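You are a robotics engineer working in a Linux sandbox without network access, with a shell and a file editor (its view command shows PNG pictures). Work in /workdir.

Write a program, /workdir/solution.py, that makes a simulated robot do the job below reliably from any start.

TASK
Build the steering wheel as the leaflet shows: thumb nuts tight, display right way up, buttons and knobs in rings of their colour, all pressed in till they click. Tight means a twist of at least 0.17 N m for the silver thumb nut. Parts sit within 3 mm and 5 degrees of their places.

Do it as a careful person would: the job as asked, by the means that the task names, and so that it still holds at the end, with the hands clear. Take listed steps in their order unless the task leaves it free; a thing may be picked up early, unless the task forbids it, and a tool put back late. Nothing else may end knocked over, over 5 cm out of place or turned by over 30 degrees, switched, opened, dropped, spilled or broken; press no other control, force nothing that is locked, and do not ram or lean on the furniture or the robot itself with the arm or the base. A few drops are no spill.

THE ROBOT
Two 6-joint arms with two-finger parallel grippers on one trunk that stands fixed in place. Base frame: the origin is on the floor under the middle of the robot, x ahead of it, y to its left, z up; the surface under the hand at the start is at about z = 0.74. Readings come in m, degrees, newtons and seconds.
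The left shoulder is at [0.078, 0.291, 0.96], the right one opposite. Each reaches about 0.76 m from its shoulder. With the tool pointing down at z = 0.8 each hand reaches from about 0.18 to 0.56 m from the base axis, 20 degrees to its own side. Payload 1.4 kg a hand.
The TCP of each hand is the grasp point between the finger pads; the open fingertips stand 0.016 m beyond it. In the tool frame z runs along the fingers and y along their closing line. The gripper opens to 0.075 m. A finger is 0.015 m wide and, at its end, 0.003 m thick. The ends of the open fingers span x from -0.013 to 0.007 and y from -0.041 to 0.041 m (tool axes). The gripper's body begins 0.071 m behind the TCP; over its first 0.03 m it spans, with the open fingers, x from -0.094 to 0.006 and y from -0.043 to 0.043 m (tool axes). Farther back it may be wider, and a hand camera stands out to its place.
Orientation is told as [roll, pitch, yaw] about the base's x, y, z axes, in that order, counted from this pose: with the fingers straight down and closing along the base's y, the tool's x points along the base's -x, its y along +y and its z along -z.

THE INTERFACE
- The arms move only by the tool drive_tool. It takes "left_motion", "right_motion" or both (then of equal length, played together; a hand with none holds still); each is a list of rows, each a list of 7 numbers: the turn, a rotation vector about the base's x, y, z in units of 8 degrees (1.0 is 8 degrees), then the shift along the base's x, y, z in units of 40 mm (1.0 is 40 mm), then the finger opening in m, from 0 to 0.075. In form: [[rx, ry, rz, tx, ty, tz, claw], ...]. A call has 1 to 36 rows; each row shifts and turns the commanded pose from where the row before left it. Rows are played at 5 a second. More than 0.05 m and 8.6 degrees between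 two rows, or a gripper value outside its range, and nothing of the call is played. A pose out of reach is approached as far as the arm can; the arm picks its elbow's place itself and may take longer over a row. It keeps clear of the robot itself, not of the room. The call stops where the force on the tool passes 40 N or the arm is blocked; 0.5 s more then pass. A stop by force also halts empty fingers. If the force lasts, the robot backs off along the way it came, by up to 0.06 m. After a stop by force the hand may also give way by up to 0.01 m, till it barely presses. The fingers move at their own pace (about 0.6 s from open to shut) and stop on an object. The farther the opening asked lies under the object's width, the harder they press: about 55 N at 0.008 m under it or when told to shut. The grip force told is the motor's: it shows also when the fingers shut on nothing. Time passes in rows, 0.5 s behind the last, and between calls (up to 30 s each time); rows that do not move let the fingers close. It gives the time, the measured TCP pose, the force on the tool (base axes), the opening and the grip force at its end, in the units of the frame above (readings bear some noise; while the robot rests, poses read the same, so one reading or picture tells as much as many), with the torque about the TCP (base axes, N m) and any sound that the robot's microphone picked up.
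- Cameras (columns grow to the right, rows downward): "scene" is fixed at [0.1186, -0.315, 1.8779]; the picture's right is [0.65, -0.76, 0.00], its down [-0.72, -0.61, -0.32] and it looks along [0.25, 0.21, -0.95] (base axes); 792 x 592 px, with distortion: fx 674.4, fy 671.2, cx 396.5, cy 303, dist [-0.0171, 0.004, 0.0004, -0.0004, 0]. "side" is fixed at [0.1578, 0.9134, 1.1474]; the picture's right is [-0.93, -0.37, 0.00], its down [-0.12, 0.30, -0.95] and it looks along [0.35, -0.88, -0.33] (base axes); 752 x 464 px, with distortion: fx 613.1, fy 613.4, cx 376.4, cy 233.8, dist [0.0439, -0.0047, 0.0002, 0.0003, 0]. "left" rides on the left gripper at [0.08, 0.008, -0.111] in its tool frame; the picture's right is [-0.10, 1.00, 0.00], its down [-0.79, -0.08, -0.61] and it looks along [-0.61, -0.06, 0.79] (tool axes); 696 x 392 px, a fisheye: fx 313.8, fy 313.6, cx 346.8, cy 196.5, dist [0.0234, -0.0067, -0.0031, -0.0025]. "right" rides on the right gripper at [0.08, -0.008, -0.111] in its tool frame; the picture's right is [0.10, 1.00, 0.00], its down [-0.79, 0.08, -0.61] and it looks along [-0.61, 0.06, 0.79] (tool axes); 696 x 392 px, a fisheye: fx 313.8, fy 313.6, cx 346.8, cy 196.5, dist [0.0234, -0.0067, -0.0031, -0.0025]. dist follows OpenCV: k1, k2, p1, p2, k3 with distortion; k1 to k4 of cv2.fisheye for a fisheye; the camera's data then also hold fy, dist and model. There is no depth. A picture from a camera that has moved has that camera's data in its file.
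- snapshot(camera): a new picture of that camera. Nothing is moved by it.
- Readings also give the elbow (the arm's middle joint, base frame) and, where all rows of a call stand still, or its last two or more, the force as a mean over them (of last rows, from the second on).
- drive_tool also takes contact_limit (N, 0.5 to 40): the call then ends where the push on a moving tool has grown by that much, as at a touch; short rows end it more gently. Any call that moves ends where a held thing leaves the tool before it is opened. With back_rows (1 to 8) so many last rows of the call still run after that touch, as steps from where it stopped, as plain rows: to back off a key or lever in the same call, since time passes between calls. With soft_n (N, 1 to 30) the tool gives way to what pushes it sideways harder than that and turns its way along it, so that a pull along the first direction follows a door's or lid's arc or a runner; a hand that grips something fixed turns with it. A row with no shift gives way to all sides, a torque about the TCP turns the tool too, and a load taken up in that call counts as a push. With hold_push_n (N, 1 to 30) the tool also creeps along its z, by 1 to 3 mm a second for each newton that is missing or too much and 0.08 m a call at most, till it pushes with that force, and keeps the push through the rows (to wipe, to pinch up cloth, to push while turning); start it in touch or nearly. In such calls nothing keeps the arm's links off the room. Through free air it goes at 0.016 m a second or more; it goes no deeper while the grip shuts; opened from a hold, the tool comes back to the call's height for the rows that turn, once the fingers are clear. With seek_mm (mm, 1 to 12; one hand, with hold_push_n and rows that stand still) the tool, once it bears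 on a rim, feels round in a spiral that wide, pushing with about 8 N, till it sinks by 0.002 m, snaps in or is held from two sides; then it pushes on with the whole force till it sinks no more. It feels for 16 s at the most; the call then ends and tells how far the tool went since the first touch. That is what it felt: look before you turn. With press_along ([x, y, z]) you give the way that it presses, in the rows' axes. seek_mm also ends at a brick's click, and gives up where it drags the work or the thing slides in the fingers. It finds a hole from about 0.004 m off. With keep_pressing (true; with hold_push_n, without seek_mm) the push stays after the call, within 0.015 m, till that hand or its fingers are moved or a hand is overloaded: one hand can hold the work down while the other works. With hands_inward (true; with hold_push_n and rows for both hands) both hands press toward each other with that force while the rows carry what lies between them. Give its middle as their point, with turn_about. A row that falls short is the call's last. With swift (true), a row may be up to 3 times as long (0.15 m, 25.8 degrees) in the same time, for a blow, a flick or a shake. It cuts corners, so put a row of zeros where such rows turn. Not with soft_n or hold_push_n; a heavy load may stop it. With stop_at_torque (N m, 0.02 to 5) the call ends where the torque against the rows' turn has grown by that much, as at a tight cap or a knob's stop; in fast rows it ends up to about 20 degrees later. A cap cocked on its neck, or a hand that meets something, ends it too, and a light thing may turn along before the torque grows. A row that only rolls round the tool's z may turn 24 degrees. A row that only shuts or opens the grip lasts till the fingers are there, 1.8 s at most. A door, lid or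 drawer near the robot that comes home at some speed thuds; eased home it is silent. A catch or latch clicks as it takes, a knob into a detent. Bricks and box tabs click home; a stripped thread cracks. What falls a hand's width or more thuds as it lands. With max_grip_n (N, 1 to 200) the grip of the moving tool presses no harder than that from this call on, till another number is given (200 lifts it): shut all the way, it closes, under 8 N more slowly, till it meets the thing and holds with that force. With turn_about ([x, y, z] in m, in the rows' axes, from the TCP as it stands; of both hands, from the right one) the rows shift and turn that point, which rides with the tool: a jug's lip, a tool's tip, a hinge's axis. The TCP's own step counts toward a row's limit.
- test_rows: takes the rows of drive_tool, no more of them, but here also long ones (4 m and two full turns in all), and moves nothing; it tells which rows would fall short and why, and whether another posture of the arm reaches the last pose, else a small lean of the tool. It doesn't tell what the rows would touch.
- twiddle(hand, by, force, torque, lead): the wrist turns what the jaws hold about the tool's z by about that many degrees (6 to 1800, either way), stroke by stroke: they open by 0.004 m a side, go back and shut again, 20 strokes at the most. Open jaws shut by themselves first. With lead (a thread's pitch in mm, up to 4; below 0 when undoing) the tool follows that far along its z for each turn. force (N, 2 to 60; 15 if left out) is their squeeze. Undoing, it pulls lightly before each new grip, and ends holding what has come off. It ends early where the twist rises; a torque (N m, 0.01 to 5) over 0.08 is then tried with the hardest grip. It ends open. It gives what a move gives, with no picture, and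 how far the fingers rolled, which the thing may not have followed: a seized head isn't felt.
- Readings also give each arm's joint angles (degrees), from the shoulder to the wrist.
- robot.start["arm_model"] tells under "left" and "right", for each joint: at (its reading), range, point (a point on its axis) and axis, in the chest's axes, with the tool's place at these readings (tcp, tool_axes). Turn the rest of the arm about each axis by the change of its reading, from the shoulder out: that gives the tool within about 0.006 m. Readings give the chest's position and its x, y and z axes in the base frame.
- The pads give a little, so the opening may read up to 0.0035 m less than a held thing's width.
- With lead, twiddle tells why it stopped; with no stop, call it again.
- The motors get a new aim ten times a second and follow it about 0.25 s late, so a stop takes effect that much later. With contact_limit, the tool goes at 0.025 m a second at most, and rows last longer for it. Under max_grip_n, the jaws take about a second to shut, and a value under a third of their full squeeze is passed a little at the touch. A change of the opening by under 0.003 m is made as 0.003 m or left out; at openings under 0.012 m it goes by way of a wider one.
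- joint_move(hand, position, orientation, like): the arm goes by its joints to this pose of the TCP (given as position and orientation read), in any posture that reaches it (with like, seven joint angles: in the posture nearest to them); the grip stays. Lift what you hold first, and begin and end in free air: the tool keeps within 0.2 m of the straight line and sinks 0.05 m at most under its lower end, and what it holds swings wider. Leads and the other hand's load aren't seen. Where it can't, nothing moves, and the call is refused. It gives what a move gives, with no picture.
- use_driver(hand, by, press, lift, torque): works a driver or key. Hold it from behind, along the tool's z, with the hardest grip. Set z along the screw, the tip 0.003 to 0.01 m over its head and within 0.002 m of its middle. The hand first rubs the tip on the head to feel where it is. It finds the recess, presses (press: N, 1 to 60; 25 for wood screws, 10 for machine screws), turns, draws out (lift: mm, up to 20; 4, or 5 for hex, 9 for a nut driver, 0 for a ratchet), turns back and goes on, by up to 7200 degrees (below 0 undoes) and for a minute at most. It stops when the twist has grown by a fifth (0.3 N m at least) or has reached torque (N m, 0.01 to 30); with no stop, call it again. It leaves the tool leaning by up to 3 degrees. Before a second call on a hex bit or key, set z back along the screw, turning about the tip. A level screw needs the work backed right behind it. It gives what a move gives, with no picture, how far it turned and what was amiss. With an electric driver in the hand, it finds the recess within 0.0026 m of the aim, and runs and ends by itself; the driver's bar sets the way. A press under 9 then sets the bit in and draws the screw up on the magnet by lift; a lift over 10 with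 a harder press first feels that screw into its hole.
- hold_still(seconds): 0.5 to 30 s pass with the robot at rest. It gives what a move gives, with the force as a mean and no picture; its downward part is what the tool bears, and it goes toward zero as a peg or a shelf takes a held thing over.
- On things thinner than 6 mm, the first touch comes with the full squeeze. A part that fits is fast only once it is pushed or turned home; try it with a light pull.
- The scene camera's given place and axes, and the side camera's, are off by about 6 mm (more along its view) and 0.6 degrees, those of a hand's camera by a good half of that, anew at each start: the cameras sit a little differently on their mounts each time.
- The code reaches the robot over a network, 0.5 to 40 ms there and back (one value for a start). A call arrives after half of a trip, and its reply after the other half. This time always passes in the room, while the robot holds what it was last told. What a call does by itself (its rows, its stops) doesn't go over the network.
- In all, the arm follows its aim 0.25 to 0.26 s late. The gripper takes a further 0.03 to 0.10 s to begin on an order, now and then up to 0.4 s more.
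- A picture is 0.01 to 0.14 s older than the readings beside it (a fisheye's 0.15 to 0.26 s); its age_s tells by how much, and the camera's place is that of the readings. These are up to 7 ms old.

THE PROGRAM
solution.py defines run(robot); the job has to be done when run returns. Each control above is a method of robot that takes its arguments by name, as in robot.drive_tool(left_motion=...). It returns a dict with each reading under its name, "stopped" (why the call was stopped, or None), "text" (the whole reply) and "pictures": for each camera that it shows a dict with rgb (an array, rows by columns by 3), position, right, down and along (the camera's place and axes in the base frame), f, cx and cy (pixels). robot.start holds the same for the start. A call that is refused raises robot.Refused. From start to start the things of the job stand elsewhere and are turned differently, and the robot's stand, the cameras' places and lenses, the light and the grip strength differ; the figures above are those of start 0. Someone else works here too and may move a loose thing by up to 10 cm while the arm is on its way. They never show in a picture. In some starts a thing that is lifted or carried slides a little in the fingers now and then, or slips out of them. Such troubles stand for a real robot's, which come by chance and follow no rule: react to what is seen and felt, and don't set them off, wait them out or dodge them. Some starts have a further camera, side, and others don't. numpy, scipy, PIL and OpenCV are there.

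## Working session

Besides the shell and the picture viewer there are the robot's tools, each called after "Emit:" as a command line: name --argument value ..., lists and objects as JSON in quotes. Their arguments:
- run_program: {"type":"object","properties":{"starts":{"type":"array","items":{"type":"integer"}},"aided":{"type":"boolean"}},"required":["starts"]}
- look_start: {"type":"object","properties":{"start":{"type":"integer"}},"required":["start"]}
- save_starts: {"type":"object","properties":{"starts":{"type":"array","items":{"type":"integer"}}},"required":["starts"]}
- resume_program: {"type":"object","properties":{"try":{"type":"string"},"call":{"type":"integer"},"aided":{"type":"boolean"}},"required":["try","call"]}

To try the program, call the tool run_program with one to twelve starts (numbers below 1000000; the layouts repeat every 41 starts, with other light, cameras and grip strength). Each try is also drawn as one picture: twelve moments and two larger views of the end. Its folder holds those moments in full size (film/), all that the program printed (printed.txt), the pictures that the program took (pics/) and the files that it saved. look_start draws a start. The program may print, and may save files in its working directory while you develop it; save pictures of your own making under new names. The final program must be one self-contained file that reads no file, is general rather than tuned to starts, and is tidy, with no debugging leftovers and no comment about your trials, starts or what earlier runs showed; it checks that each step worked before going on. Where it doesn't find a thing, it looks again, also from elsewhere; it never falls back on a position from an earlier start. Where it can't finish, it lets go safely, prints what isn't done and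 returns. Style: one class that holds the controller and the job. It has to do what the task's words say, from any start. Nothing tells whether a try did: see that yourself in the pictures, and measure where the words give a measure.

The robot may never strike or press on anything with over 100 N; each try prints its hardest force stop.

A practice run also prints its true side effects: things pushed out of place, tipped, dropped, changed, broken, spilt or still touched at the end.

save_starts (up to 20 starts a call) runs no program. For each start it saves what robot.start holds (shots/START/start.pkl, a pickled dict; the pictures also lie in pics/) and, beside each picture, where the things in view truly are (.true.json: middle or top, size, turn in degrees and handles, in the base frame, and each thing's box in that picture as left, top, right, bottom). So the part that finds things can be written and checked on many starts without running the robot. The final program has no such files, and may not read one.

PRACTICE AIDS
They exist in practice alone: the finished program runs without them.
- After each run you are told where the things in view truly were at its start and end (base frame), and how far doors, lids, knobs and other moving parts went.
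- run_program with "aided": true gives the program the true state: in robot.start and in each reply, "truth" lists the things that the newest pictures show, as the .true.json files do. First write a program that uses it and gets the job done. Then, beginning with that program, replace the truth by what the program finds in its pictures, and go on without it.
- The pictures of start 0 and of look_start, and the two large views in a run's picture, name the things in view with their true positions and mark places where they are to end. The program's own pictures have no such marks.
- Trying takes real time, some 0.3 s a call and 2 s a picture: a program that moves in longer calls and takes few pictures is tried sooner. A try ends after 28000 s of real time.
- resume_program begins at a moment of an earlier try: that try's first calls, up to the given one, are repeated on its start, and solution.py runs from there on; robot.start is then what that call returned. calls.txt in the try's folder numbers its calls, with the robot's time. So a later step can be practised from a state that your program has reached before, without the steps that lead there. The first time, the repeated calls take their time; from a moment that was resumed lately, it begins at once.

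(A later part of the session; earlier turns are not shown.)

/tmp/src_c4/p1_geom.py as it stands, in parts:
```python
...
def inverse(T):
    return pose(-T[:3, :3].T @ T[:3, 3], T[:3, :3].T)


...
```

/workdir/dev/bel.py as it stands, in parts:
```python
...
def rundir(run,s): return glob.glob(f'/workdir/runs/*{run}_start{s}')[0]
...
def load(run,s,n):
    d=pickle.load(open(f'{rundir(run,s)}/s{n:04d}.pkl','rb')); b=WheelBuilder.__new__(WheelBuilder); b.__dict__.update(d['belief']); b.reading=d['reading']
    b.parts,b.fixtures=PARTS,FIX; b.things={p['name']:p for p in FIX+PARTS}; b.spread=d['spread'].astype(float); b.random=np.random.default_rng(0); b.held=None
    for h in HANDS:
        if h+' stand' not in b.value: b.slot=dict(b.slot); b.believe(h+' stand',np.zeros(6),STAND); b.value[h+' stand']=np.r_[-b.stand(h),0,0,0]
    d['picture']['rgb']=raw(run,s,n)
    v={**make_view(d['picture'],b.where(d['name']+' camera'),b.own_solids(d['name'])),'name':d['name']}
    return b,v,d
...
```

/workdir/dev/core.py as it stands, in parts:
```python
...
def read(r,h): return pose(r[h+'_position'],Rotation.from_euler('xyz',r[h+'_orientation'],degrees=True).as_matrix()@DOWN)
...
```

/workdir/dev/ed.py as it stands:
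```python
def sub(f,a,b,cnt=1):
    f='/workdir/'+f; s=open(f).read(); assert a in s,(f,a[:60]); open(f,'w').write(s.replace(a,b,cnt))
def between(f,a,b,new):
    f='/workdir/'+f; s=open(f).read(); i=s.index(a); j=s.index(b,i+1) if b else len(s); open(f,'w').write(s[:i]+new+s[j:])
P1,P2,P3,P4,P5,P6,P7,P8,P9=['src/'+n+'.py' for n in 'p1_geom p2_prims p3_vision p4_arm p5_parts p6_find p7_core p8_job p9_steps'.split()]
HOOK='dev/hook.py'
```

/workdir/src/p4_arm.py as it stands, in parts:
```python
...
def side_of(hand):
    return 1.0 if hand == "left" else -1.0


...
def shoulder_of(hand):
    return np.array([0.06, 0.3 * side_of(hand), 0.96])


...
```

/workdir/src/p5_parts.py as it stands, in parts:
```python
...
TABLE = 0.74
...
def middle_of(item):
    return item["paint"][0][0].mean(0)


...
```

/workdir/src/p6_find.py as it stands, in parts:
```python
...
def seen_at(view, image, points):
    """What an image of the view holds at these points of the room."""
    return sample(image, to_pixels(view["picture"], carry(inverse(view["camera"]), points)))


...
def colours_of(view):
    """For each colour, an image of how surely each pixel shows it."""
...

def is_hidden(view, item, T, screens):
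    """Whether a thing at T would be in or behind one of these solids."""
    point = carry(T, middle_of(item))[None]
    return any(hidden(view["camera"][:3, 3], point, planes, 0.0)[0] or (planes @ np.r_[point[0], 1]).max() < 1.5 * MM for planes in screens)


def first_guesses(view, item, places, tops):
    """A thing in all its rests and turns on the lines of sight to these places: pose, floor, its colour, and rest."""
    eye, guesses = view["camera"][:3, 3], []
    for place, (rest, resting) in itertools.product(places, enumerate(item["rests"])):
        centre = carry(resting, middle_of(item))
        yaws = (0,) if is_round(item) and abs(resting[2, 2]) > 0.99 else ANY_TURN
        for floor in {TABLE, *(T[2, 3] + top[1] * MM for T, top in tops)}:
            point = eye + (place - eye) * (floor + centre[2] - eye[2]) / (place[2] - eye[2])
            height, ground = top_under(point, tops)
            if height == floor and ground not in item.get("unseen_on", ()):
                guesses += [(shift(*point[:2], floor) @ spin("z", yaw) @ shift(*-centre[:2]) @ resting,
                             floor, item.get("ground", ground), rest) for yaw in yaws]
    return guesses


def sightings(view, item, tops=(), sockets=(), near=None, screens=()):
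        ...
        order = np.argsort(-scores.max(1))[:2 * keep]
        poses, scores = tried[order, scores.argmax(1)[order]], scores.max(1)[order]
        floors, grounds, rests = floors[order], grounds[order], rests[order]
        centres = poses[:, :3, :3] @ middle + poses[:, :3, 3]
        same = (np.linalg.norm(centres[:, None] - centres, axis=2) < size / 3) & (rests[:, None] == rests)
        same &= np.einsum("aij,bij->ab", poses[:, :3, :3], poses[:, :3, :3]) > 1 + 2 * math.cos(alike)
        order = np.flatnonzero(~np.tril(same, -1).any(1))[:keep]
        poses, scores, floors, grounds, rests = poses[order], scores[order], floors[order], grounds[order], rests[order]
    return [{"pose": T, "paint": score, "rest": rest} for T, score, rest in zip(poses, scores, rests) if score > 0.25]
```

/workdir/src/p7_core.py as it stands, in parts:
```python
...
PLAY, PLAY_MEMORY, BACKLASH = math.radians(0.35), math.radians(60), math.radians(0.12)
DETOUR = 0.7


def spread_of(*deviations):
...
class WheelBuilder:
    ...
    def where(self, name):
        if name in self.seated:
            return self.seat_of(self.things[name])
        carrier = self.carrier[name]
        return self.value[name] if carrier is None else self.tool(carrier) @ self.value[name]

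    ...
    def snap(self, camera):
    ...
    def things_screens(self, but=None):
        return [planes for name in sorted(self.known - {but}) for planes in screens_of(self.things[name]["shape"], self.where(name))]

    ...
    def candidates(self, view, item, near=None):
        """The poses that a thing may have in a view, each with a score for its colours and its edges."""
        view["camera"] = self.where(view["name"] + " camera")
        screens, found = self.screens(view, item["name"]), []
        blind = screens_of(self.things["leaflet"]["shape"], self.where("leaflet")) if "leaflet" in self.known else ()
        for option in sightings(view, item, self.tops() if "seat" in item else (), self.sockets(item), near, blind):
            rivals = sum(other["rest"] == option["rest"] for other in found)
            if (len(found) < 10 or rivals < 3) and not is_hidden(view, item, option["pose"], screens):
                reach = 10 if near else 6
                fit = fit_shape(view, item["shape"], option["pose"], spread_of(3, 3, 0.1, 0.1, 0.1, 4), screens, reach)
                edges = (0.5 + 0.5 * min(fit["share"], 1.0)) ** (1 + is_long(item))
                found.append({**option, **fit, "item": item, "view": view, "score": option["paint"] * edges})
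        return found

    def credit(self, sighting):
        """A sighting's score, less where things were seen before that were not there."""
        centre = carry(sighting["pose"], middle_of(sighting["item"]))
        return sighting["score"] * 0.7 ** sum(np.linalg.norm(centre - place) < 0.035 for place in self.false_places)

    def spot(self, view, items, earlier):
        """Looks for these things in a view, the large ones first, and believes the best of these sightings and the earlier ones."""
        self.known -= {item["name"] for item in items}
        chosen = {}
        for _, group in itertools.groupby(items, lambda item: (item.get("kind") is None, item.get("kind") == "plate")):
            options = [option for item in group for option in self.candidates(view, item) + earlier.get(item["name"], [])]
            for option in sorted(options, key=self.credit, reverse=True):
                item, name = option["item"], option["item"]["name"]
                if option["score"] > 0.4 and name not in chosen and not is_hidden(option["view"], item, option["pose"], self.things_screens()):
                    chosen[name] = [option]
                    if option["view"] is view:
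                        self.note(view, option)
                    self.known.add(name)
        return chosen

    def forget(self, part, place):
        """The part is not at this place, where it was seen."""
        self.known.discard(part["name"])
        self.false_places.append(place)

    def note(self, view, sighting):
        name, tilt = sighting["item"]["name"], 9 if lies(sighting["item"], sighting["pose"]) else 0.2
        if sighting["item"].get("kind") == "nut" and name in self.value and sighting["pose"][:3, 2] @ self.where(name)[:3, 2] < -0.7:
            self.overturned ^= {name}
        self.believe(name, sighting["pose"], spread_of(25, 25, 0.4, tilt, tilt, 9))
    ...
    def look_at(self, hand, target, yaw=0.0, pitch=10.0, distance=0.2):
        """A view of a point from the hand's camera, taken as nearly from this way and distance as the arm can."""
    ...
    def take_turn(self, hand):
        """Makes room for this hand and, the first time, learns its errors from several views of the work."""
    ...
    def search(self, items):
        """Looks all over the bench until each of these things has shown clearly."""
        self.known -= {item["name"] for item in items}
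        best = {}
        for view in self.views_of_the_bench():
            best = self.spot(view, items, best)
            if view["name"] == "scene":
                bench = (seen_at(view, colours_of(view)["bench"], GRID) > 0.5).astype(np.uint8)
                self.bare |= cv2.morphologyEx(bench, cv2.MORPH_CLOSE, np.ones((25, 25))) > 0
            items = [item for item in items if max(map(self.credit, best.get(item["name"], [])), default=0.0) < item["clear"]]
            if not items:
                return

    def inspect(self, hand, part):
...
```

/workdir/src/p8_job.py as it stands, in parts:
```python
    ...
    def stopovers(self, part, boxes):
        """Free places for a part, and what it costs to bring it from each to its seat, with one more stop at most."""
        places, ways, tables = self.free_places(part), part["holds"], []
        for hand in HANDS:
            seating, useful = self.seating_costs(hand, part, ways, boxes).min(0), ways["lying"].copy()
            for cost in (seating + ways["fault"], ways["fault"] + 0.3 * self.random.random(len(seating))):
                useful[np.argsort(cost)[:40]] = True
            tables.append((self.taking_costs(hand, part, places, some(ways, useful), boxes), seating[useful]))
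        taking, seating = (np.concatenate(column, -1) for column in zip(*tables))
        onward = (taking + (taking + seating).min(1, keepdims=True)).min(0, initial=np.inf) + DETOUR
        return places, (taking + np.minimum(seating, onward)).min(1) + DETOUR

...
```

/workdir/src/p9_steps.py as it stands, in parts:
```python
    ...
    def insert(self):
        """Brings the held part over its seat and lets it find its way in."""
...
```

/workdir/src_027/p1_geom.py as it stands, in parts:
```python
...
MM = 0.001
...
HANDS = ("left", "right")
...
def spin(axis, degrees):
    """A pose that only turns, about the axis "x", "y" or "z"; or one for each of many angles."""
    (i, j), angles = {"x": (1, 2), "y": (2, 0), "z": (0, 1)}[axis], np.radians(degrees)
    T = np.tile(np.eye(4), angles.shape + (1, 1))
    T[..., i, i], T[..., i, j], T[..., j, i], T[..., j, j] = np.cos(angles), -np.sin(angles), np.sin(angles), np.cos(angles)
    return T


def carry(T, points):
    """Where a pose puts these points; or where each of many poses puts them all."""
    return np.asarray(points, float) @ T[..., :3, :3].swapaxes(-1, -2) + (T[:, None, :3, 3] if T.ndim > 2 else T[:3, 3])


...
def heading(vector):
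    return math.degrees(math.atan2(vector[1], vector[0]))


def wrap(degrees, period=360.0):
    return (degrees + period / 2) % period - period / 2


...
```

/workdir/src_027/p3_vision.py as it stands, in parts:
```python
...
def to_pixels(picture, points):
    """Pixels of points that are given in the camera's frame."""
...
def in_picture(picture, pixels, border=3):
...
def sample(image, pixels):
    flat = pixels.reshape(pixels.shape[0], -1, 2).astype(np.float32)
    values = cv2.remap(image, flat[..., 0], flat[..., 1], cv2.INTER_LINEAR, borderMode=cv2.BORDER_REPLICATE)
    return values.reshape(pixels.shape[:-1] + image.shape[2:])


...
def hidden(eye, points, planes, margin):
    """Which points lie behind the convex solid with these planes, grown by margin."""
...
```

```bash
cd /workdir; python - <<'E'
import glob,re,numpy as np
for s in [3,14,15,18,19,21,22,23,25,28,29,31]:
    L=open(f'runs/028_start{s}/log.txt').read().split('\n'); sc={}; o=[]
    for l in L:
        m=re.match(r'\[(\d+)\]\s+spot (\w) ([a-z ]+?(?: \d)?) (\d\.\d\d) ',l)
        if m: sc[m[3]]=(float(m[4]),m[2],m[1])
    for l in L:
        if 'MISSING' in l or 'TROUBLE' in l: o.append(l)
        m=re.match(r'\[\d+\] BELIEF ([a-z ]+?(?: \d)?) \[([^]]*)\] ?(.*)',l)
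        if m:
            e=re.search(r'bel-true \[([^]]*)\]',m[3]); err=np.linalg.norm(np.array(e[1].split(),float)) if e else None
            if (err and err>22) or sc[m[1]][0]<0.68 and m[1] not in('leaflet',) or (s in(3,14) and not e): o.append(f"{m[1]} {sc[m[1]]} {' '.join(m[2].split()[:2]) if not e else ''} err {err and round(err)}")
    print(s,'; '.join(o).replace("'",""))
E
```

```text
3 jig (0.61, r, 46) 486 -141 err None; rack (0.84, l, 20) 288 -139 err None; tray (0.81, s, 3) 451 -430 err None; leaflet (0.78, s, 3) 703 -139 err None; wheel plate (0.53, l, 27)  err 20; white button (0.75, l, 18)  err 228; display (0.66, r, 52)  err 6; left grip (0.82, s, 3) 626 -391 err None; right grip (0.81, s, 3) 620 -88 err None
14 jig (0.72, r, 34) 491 -106 err None; rack (0.7, l, 7) 286 -111 err None; tray (0.65, r, 41) 493 -405 err None; leaflet (0.56, s, 3) 690 -165 err None; paddle bar (0.88, l, 15)  err 28; wheel plate (0.41, r, 34)  err 18; thumb nut 1 (0.83, l, 5)  err 46; thumb nut 2 (0.9, l, 7)  err 24; thumb nut 3 (0.82, l, 7)  err 23; yellow button (0.77, l, 5)  err 24; red button (0.79, l, 7)  err 23; green button (0.79, l, 5)  err 30; left grip (0.71, s, 3) 819 193 err None; right grip (0.75, l, 7) 486 9 err None
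15 wheel plate (0.61, s, 3)  err 8; yellow button (0.66, l, 21)  err 5
18 wheel plate (0.62, s, 3)  err 5
19 wheel plate (0.59, s, 3)  err 8
21 jig (0.66, s, 3) 440 -45 err None; wheel plate (0.58, s, 24)  err 6
22 
23 jig (0.66, s, 3) 494 44 err None; wheel plate (0.58, s, 3)  err 16
25 jig (0.64, s, 3) 486 57 err None; wheel plate (0.49, l, 19)  err 3
28 wheel plate (0.61, s, 3)  err 11
29 wheel plate (0.58, s, 3)  err 17
31 wheel plate (0.55, s, 3)  err 2
```

```bash
cd /workdir; grep "BELIEF white\|spot . white\|spot . wheel\|spot . thumb" runs/028_start3/log.txt | cut -c1-120;  grep "spot . wheel\|spot . left\|spot . right" runs/028_start14/log.txt | cut -c1-100; python - <<'E'
import cv2,numpy as np
L=[('3',18),('3',27),('14',3),('14',7),('14',34),('25',19)]
ims=[cv2.resize(cv2.imread(f'/workdir/runs/028_start{s}/o{n:04d}.jpg'),(800,450),interpolation=cv2.INTER_AREA) for s,n in L]
cv2.imwrite('/workdir/v/a.png',np.vstack([np.hstack(ims[i:i+2]) for i in (0,2,4)]))
E
```

```text
[18]    spot l wheel plate 0.49 p0.53 e0.85 r0 [ 516  104  762 -105    0] | true [523  98 764] y-104 t0 bel-true [ 3.5  
[18]    spot l white button 0.75 p0.75 e1.01 r1 [377 -39 749  30  73] | true [ 353 -267  749] y-71 t90 bel-true [ 24.5 2
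[22]    spot l thumb nut 1 0.79 p0.79 e1.02 r0 [ 385 -116  740    0    0] | true [ 383 -125  746] y-38 t0 bel-true [1.5 
[22]    spot l thumb nut 2 0.59 p0.59 e1.02 r0 [ 380 -208  740   -5    0] | true [ 379 -220  746] y73 t0 bel-true [ 0.8 
[24]    spot l wheel plate 0.49 p0.60 e0.65 r0 [ 509  108  762 -105    0] | true [523  98 764] y-104 t0 bel-true [-2.9  
[27]    spot l wheel plate 0.53 p0.62 e0.70 r0 [ 495  113  762 -105    0] | true [523  98 764] y-104 t0 bel-true [-17.1 
[29]    spot l thumb nut 2 0.77 p0.77 e1.02 r0 [368 -29 740 -18   0] | true [376 -41 746] y-34 t0 bel-true [-7.6 11.9  0
[29]    spot l thumb nut 3 0.42 p0.47 e0.81 r0 [ 368 -199  740   37    0] | true [ 379 -220  746] y73 t0 bel-true [-10.8
[48]    spot r thumb nut 3 0.91 p0.91 e1.02 r0 [ 378 -220  740   10    0] | true [ 379 -220  746] y73 t0 bel-true [-1.4 
[59] BELIEF white button [377 -40 749  30  73] | true [ 353 -267  749] y-71 t90 bel-true [ 24.5 226.9  -0.3] y30 t73
[3]    spot s left grip 0.71 p0.72 e1.00 r1 [ 819  193  748 -110   42] 
[3]    spot s right grip 0.44 p0.67 e0.62 r2 [ 234 -380  754 -101   90] 
[5]    spot l right grip 0.64 p0.79 e0.80 r0 [ 622 -175  748  168    0] 
[7]    spot l right grip 0.75 p0.85 e0.88 r0 [482  -7 748  -5   0] 
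[34]    spot r wheel plate 0.41 p0.48 e0.70 r0 [ 628  215  762 -124    0] | true [629 225 764] y-123
```

View /workdir/v/a.png

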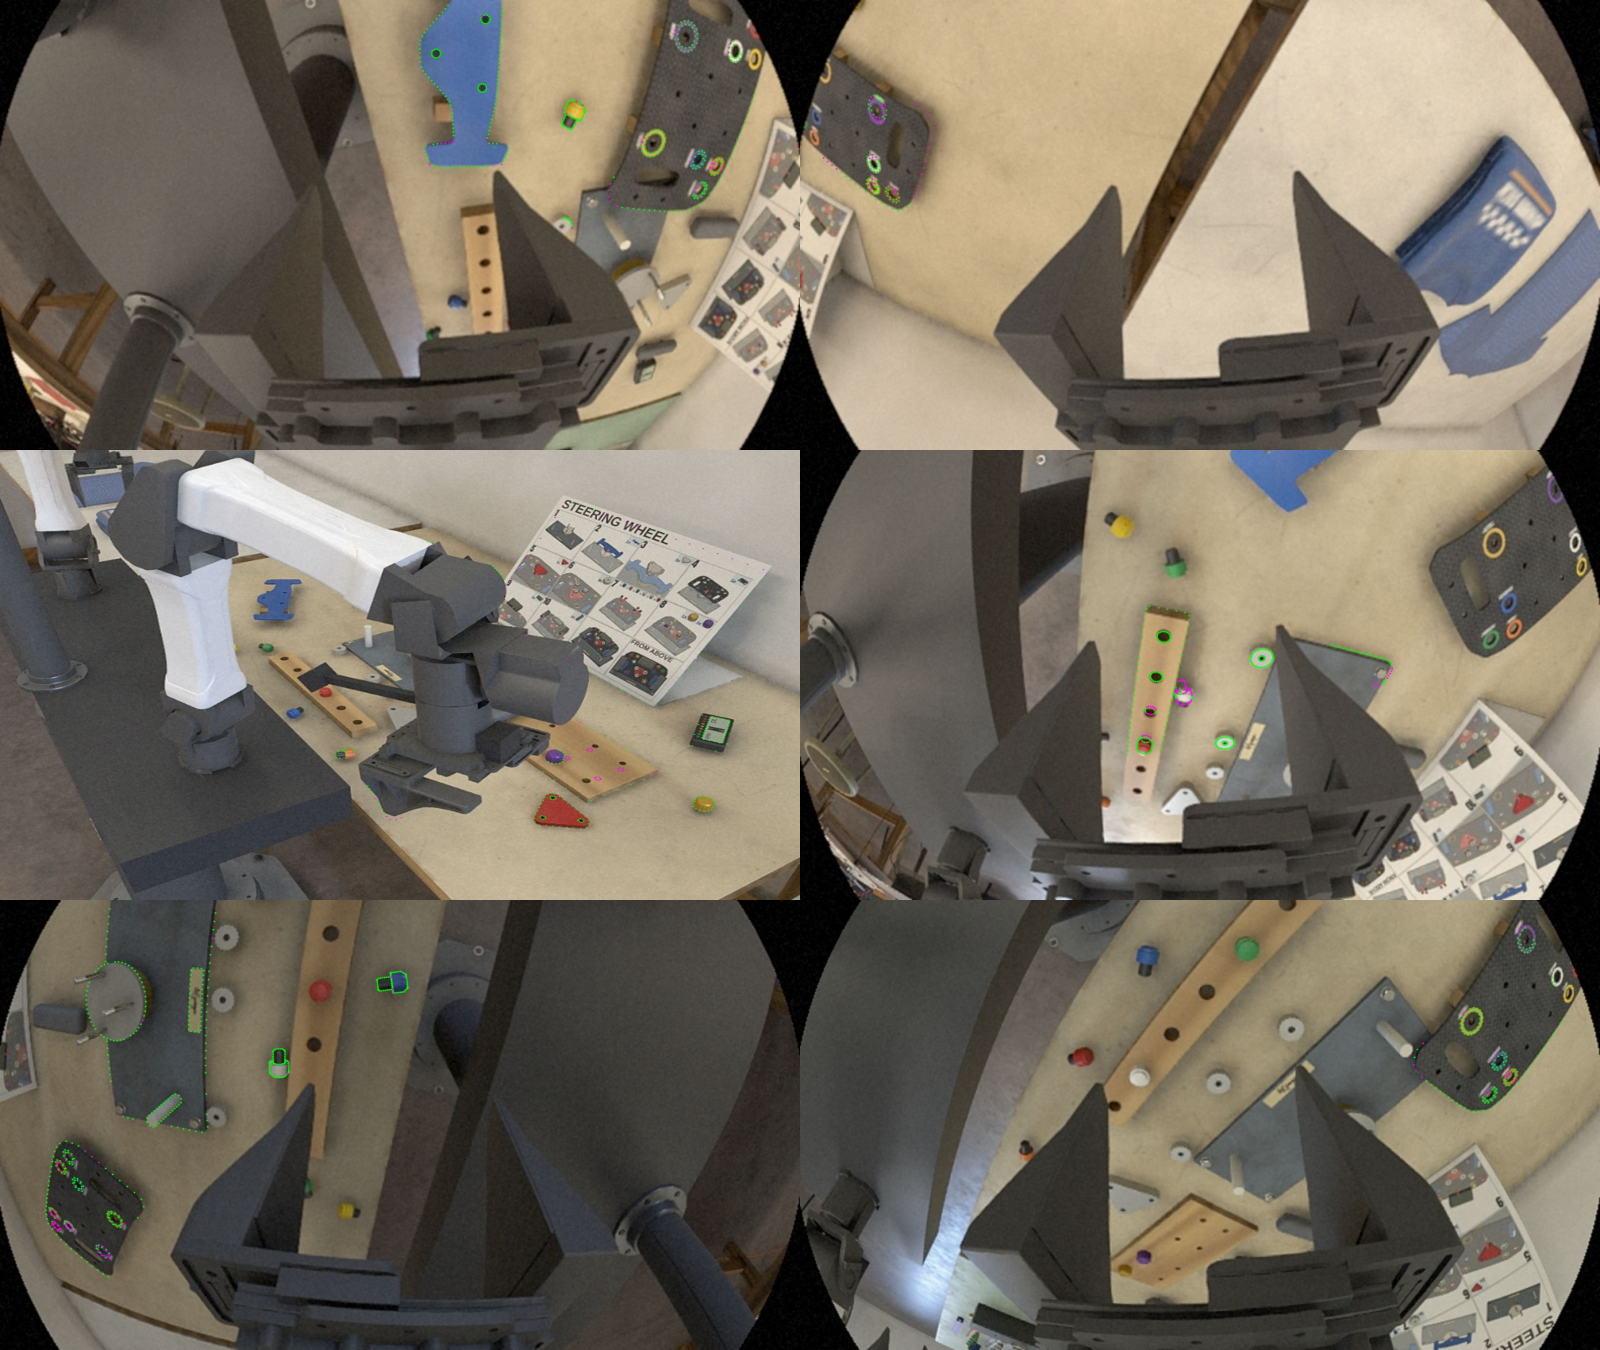

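```bash
cd /workdir; python - <<'E'
import sys; sys.path.insert(0,'dev')
from ed import *
between(P6,'def is_hidden(','def first_guesses(','''def centre_of(sighting):
    return carry(sighting["pose"], middle_of(sighting["item"]))


def is_hidden(sighting, screens):
    """Whether what was sighted would be behind one of these solids, or stand in one."""
    eye, centre = sighting["view"]["camera"][:3, 3], centre_of(sighting)
    points = np.array([np.r_[centre, 1], np.r_[centre[:2], sighting["floor"] + 4 * MM, 1]])
    return any(hidden(eye, centre[None], planes, 0.0)[0] or (planes @ points.T).max(0).min() < 1.5 * MM for planes in screens)


''')
sub(P6,'''    return [{"pose": T, "paint": score, "rest": rest} for T, score, rest in zip(poses, scores, rests) if score > 0.25]''',
'''    return [{"item": item, "view": view, "pose": T, "paint": score, "rest": rest, "floor": floor}
            for T, score, rest, floor in zip(poses, scores, rests, floors) if score > 0.25]''')
sub(P7,'not is_hidden(view, item, option["pose"], screens):','not is_hidden(option, screens):')
sub(P7,'{**option, **fit, "item": item, "view": view, "score"','{**option, **fit, "score"')
between(P7,'    def credit(','    def forget(','''    def credit(self, sighting):
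        """A sighting's score, less if it is partly covered, and less where things were seen before that were not there."""
        view, item = sighting["view"], sighting["item"]
        shown = seen_at(view, view["open"], carry(sighting["pose"], item["halo"])).mean() if "core" in item else 1.0
        misses = sum(np.linalg.norm(centre_of(sighting) - place) < 0.035 for place in self.false_places)
        return sighting["score"] * (0.4 + 0.6 * shown) * 0.7 ** misses

    def spot(self, view, items, earlier):
        """Looks for these things in a view, the large ones first, and believes the best of these sightings and the earlier ones."""
        self.known -= {item["name"] for item in items}
        chosen = {}
        for _, group in itertools.groupby(items, lambda item: (item.get("kind") is None, item.get("kind") == "plate")):
            options, taken = [], []
            for item in group:
                kept = [{**earlier[item["name"]], "pose": self.where(item["name"])}] if item["name"] in earlier else []
                if not kept or kept[0]["credit"] < item["clear"]:
                    options += [{**option, "credit": self.credit(option)} for option in self.candidates(view, item) if option["score"] > 0.4]
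                options += kept
            for option in sorted(options, key=lambda option: -option["credit"]):
                name, apart = option["item"]["name"], all(np.linalg.norm(centre_of(option) - place) > 0.028 for place in taken)
                if name not in chosen and apart and not is_hidden(option, self.things_screens()):
                    if option["view"] is view:
                        self.note(view, option)
                    self.known.add(name)
                    chosen[name] = option
                    taken.append(centre_of(option))
        return chosen

''')
sub(P7,'''            items = [item for item in items if max(map(self.credit, best.get(item["name"], [])), default=0.0) < item["clear"]]
            if not items:
                return
''','''            if all(item["name"] in best and best[item["name"]]["credit"] >= item["clear"] for item in items):
                return
''')
sub(P7,'''        for hand in HANDS:
            self.take_turn(hand)
            for angle, reach, yaw in ((-51, 0.27, -40), (-45, 0.36, 0), (-30, 0.5, 0), (0, 0.55, 0), (30, 0.4, 0), (-5, 0.32, 0), (10, 0.19, 80)):
                target = shoulder_of(hand) * (1, 1, 0) + carry(spin("z", angle * side_of(hand)), (reach, 0, TABLE))
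                yield self.look_at(hand, target, yaw * side_of(hand), 0, 0.33)
                if angle == 0:
                    yield self.snap("scene")
''','''        for hand, (angle, reach, yaw) in itertools.product(HANDS, TOUR):
            self.take_turn(hand)
            target = shoulder_of(hand) * (1, 1, 0) + carry(spin("z", angle * side_of(hand)), (reach, 0, TABLE))
            yield self.look_at(hand, target, yaw * side_of(hand), 0, 0.33)
            if angle == 0:
                yield self.snap("scene")
''')
sub(P7,'''DETOUR = 0.7
''','''DETOUR = 0.7
TOUR = ((-51, 0.27, -40), (-45, 0.36, 0), (-35, 0.58, 0), (0, 0.55, 0), (30, 0.4, 0), (-8, 0.38, 0), (10, 0.19, 70))  # angle, reach, yaw
''')
E
cat > dev/wheelscore.py <<'E'
from bel import *
import json
np.set_printoptions(precision=2,suppress=True,linewidth=200)
R=[]
for s in (3,14,15,25,31,21,19):
    fs=sorted(glob.glob(rundir('028',s)+'/s[0-9]*.pkl')); W=[t for f in fs for t in pickle.load(open(f,'rb'))['truth'] if t['name']=='steering wheel plate'][0]
    for f in fs:
        d=pickle.load(open(f,'rb'))
        C=d['belief']['value'].get(d['name']+' camera')
        b,v,d=load('028',s,int(f[-8:-4])); px=to_pixels(v['picture'],carry(inverse(v['camera']),np.array([W['centre']])))
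        if not in_picture(v['picture'],px)[0] or sample(v['open'],px)[0]<.5: continue
        b.known={n for n in b.known if 'seat' not in b.things[n]}; row=[]
        for mix in (0,.5,1):
            m=colours_of(v); m['carbon']=m['black']+mix*m['grey']; it=dict(b.things['wheel plate']); it['paint']=[(it['paint'][0][0],'carbon',1)]+it['paint'][1:]
            c=b.candidates(v,it); ok=lambda o:np.linalg.norm(carry(o['pose'],(0,.011,0))-W['centre'])<.04 and abs(wrap(heading(o['pose'][:3,0])-W['yaw']))<20
            row+=[max([o['score'] for o in c if ok(o)],default=0),max([o['score'] for o in c if not ok(o)],default=0)]
        R.append(row)
        if len(R)%3==0: print(s,f[-8:-4],d['name'],np.array(row),flush=True)
R=np.array(R); print(len(R),np.percentile(R,[25,50,75,90,100],axis=0))
E
cd dev; timeout 560 python wheelscore.py
```

```text
Traceback (most recent call last):
  File "/workdir/dev/wheelscore.py", line 15, in <module>
    c=b.candidates(v,it); ok=lambda o:np.linalg.norm(carry(o['pose'],(0,.011,0))-W['centre'])<.04 and abs(wrap(heading(o['pose'][:3,0])-W['yaw']))<20
  File "src", line 1301, in candidates
  File "src", line 1294, in sockets
AttributeError: 'WheelBuilder' object has no attribute 'brought'
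```

```bash
cd /workdir && wc -l src/*.py && ls dev runs | head -120 && cat dev/bel.py && cat dev/wheelscore.py
```

```text
    77 src/p1_geom.py
    87 src/p2_prims.py
   178 src/p3_vision.py
   169 src/p4_arm.py
   360 src/p5_parts.py
   161 src/p6_find.py
   406 src/p7_core.py
   309 src/p8_job.py
   446 src/p9_steps.py
  2193 total
dev:
K
L
M
__pycache__
aid.py
aid2.py
bel.py
cal.pkl
cal1.py
cal2.py
cam.py
cf.py
ck.py
core.py
d1.py
d2.py
d3.py
disp.py
disp2.py
drags.py
e1.py
e2.py
e3.py
e4.py
e5.py
e6.py
e7.py
e8.py
e9.py
ed.py
ex.py
far.py
g1.py
g2.py
g3.py
g4.py
g5.py
g6.py
g7.py
g8.py
g9.py
gq.py
gr.py
gripviews.pkl
gv.py
hook.py
ins.py
ins2.py
ins3.py
ins4.pkl
ins4.py
ins5.py
ins6.py
j1.py
j3.py
jig.pkl
jig3.pkl
jigcmp.py
jigs.pkl
kin.py
kin0.py
lb.py
lf.py
lg.py
lj.py
lj2.py
lj3.py
ls.py
lw.py
lw2.py
m2.py
mont.py
nuts.py
p1.py
p2.py
p3.py
p4.py
p5.py
p6.py
p7.py
p8.py
plates.py
plates2.py
probe
q1.py
q2.py
r1.py
recal.py
s2.py
sc.py
sc2.py
sc3.py
scan.py
sheet.py
shelf.py
smoke.py
st.py
t1.py
t2.py
t3.py
t4.py
t5.py
tab.py
tcperr.py
tcpfit.py
tcpfit2.py
tcpfit3.py
track.py
wheel.pkl
wheelscore.py
worlds
x1.py
x1f.py
z1.py

runs:
002_start1
005_start0
006_start0
from core import *
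import os,functools
PARTS=make_parts(); FIX=make_fixtures()
@functools.lru_cache(None)
def picmap(d):
    a=sorted(int(os.path.basename(f)[1:5]) for f in glob.glob(d+'/s[0-9]*.pkl'))
    b=sorted((int(os.path.basename(f).split('_')[0]),f) for f in glob.glob(d+'/pics/*.png') if not os.path.basename(f).startswith('000_'))
    return dict(zip(a,[f for _,f in b[len(b)-len(a):]]))
def rundir(run,s): return glob.glob(f'/workdir/runs/*{run}_start{s}')[0]
def raw(run,s,n): return cv2.imread(picmap(rundir(run,s))[n])[:,:,::-1].copy()
def load(run,s,n):
    d=pickle.load(open(f'{rundir(run,s)}/s{n:04d}.pkl','rb')); b=WheelBuilder.__new__(WheelBuilder); b.__dict__.update(d['belief']); b.reading=d['reading']
    b.parts,b.fixtures=PARTS,FIX; b.things={p['name']:p for p in FIX+PARTS}; b.spread=d['spread'].astype(float); b.random=np.random.default_rng(0); b.held=None
    for h in HANDS:
        if h+' stand' not in b.value: b.slot=dict(b.slot); b.believe(h+' stand',np.zeros(6),STAND); b.value[h+' stand']=np.r_[-b.stand(h),0,0,0]
    d['picture']['rgb']=raw(run,s,n)
    v={**make_view(d['picture'],b.where(d['name']+' camera'),b.own_solids(d['name'])),'name':d['name']}
    return b,v,d
def rect(v,T,x0,x1,y0,y1,k=3):
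    X,Y=np.meshgrid(np.arange(x0,x1,1/k),np.arange(y1,y0,-1/k))
    P=carry(T,np.stack([X,Y,0*X],-1)*MM); px=to_pixels(v['picture'],carry(inverse(v['camera']),P))
    return cv2.remap(v['picture']['rgb'],px[...,0].astype(np.float32),px[...,1].astype(np.float32),cv2.INTER_CUBIC)
def grid(im,x0,x1,y0,y1,k=3,step=20):
    im=im.copy()
    for x in range(int(np.ceil(x0/step))*step,x1,step): cv2.line(im,(int((x-x0)*k),0),(int((x-x0)*k),8),(255,255,0)); cv2.putText(im,str(x),(int((x-x0)*k)-10,20),0,.35,(255,255,0))
    for y in range(int(np.ceil(y0/step))*step,y1,step): cv2.line(im,(0,int((y1-y)*k)),(8,int((y1-y)*k)),(255,255,0)); cv2.putText(im,str(y),(10,int((y1-y)*k)+4),0,.35,(255,255,0))
    return im
def save(ims,cols=3):
    h=max(i.shape[0] for i in ims); w=max(i.shape[1] for i in ims); ims=[np.pad(i,((0,h-i.shape[0]),(0,w-i.shape[1]),(0,0))) for i in ims]; cols=min(cols,len(ims))
    ims+=[0*ims[0]]*(-len(ims)%cols); cv2.imwrite('/workdir/v/a.png',np.vstack([np.hstack(ims[i:i+cols]) for i in range(0,len(ims),cols)])[:,:,::-1])
def crop(im,x0,y0,x1,y1,z,g=.6): return cv2.resize((255*(im[y0:y1,x0:x1]/255.)**g).astype(np.uint8),None,fx=z,fy=z,interpolation=cv2.INTER_CUBIC)
from bel import *
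import json
np.set_printoptions(precision=2,suppress=True,linewidth=200)
R=[]
for s in (3,14,15,25,31,21,19):
    fs=sorted(glob.glob(rundir('028',s)+'/s[0-9]*.pkl')); W=[t for f in fs for t in pickle.load(open(f,'rb'))['truth'] if t['name']=='steering wheel plate'][0]
    for f in fs:
        d=pickle.load(open(f,'rb'))
        C=d['belief']['value'].get(d['name']+' camera')
        b,v,d=load('028',s,int(f[-8:-4])); px=to_pixels(v['picture'],carry(inverse(v['camera']),np.array([W['centre']])))
        if not in_picture(v['picture'],px)[0] or sample(v['open'],px)[0]<.5: continue
        b.known={n for n in b.known if 'seat' not in b.things[n]}; row=[]
        for mix in (0,.5,1):
            m=colours_of(v); m['carbon']=m['black']+mix*m['grey']; it=dict(b.things['wheel plate']); it['paint']=[(it['paint'][0][0],'carbon',1)]+it['paint'][1:]
            c=b.candidates(v,it); ok=lambda o:np.linalg.norm(carry(o['pose'],(0,.011,0))-W['centre'])<.04 and abs(wrap(heading(o['pose'][:3,0])-W['yaw']))<20
            row+=[max([o['score'] for o in c if ok(o)],default=0),max([o['score'] for o in c if not ok(o)],default=0)]
        R.append(row)
        if len(R)%3==0: print(s,f[-8:-4],d['name'],np.array(row),flush=True)
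R=np.array(R); print(len(R),np.percentile(R,[25,50,75,90,100],axis=0))
```

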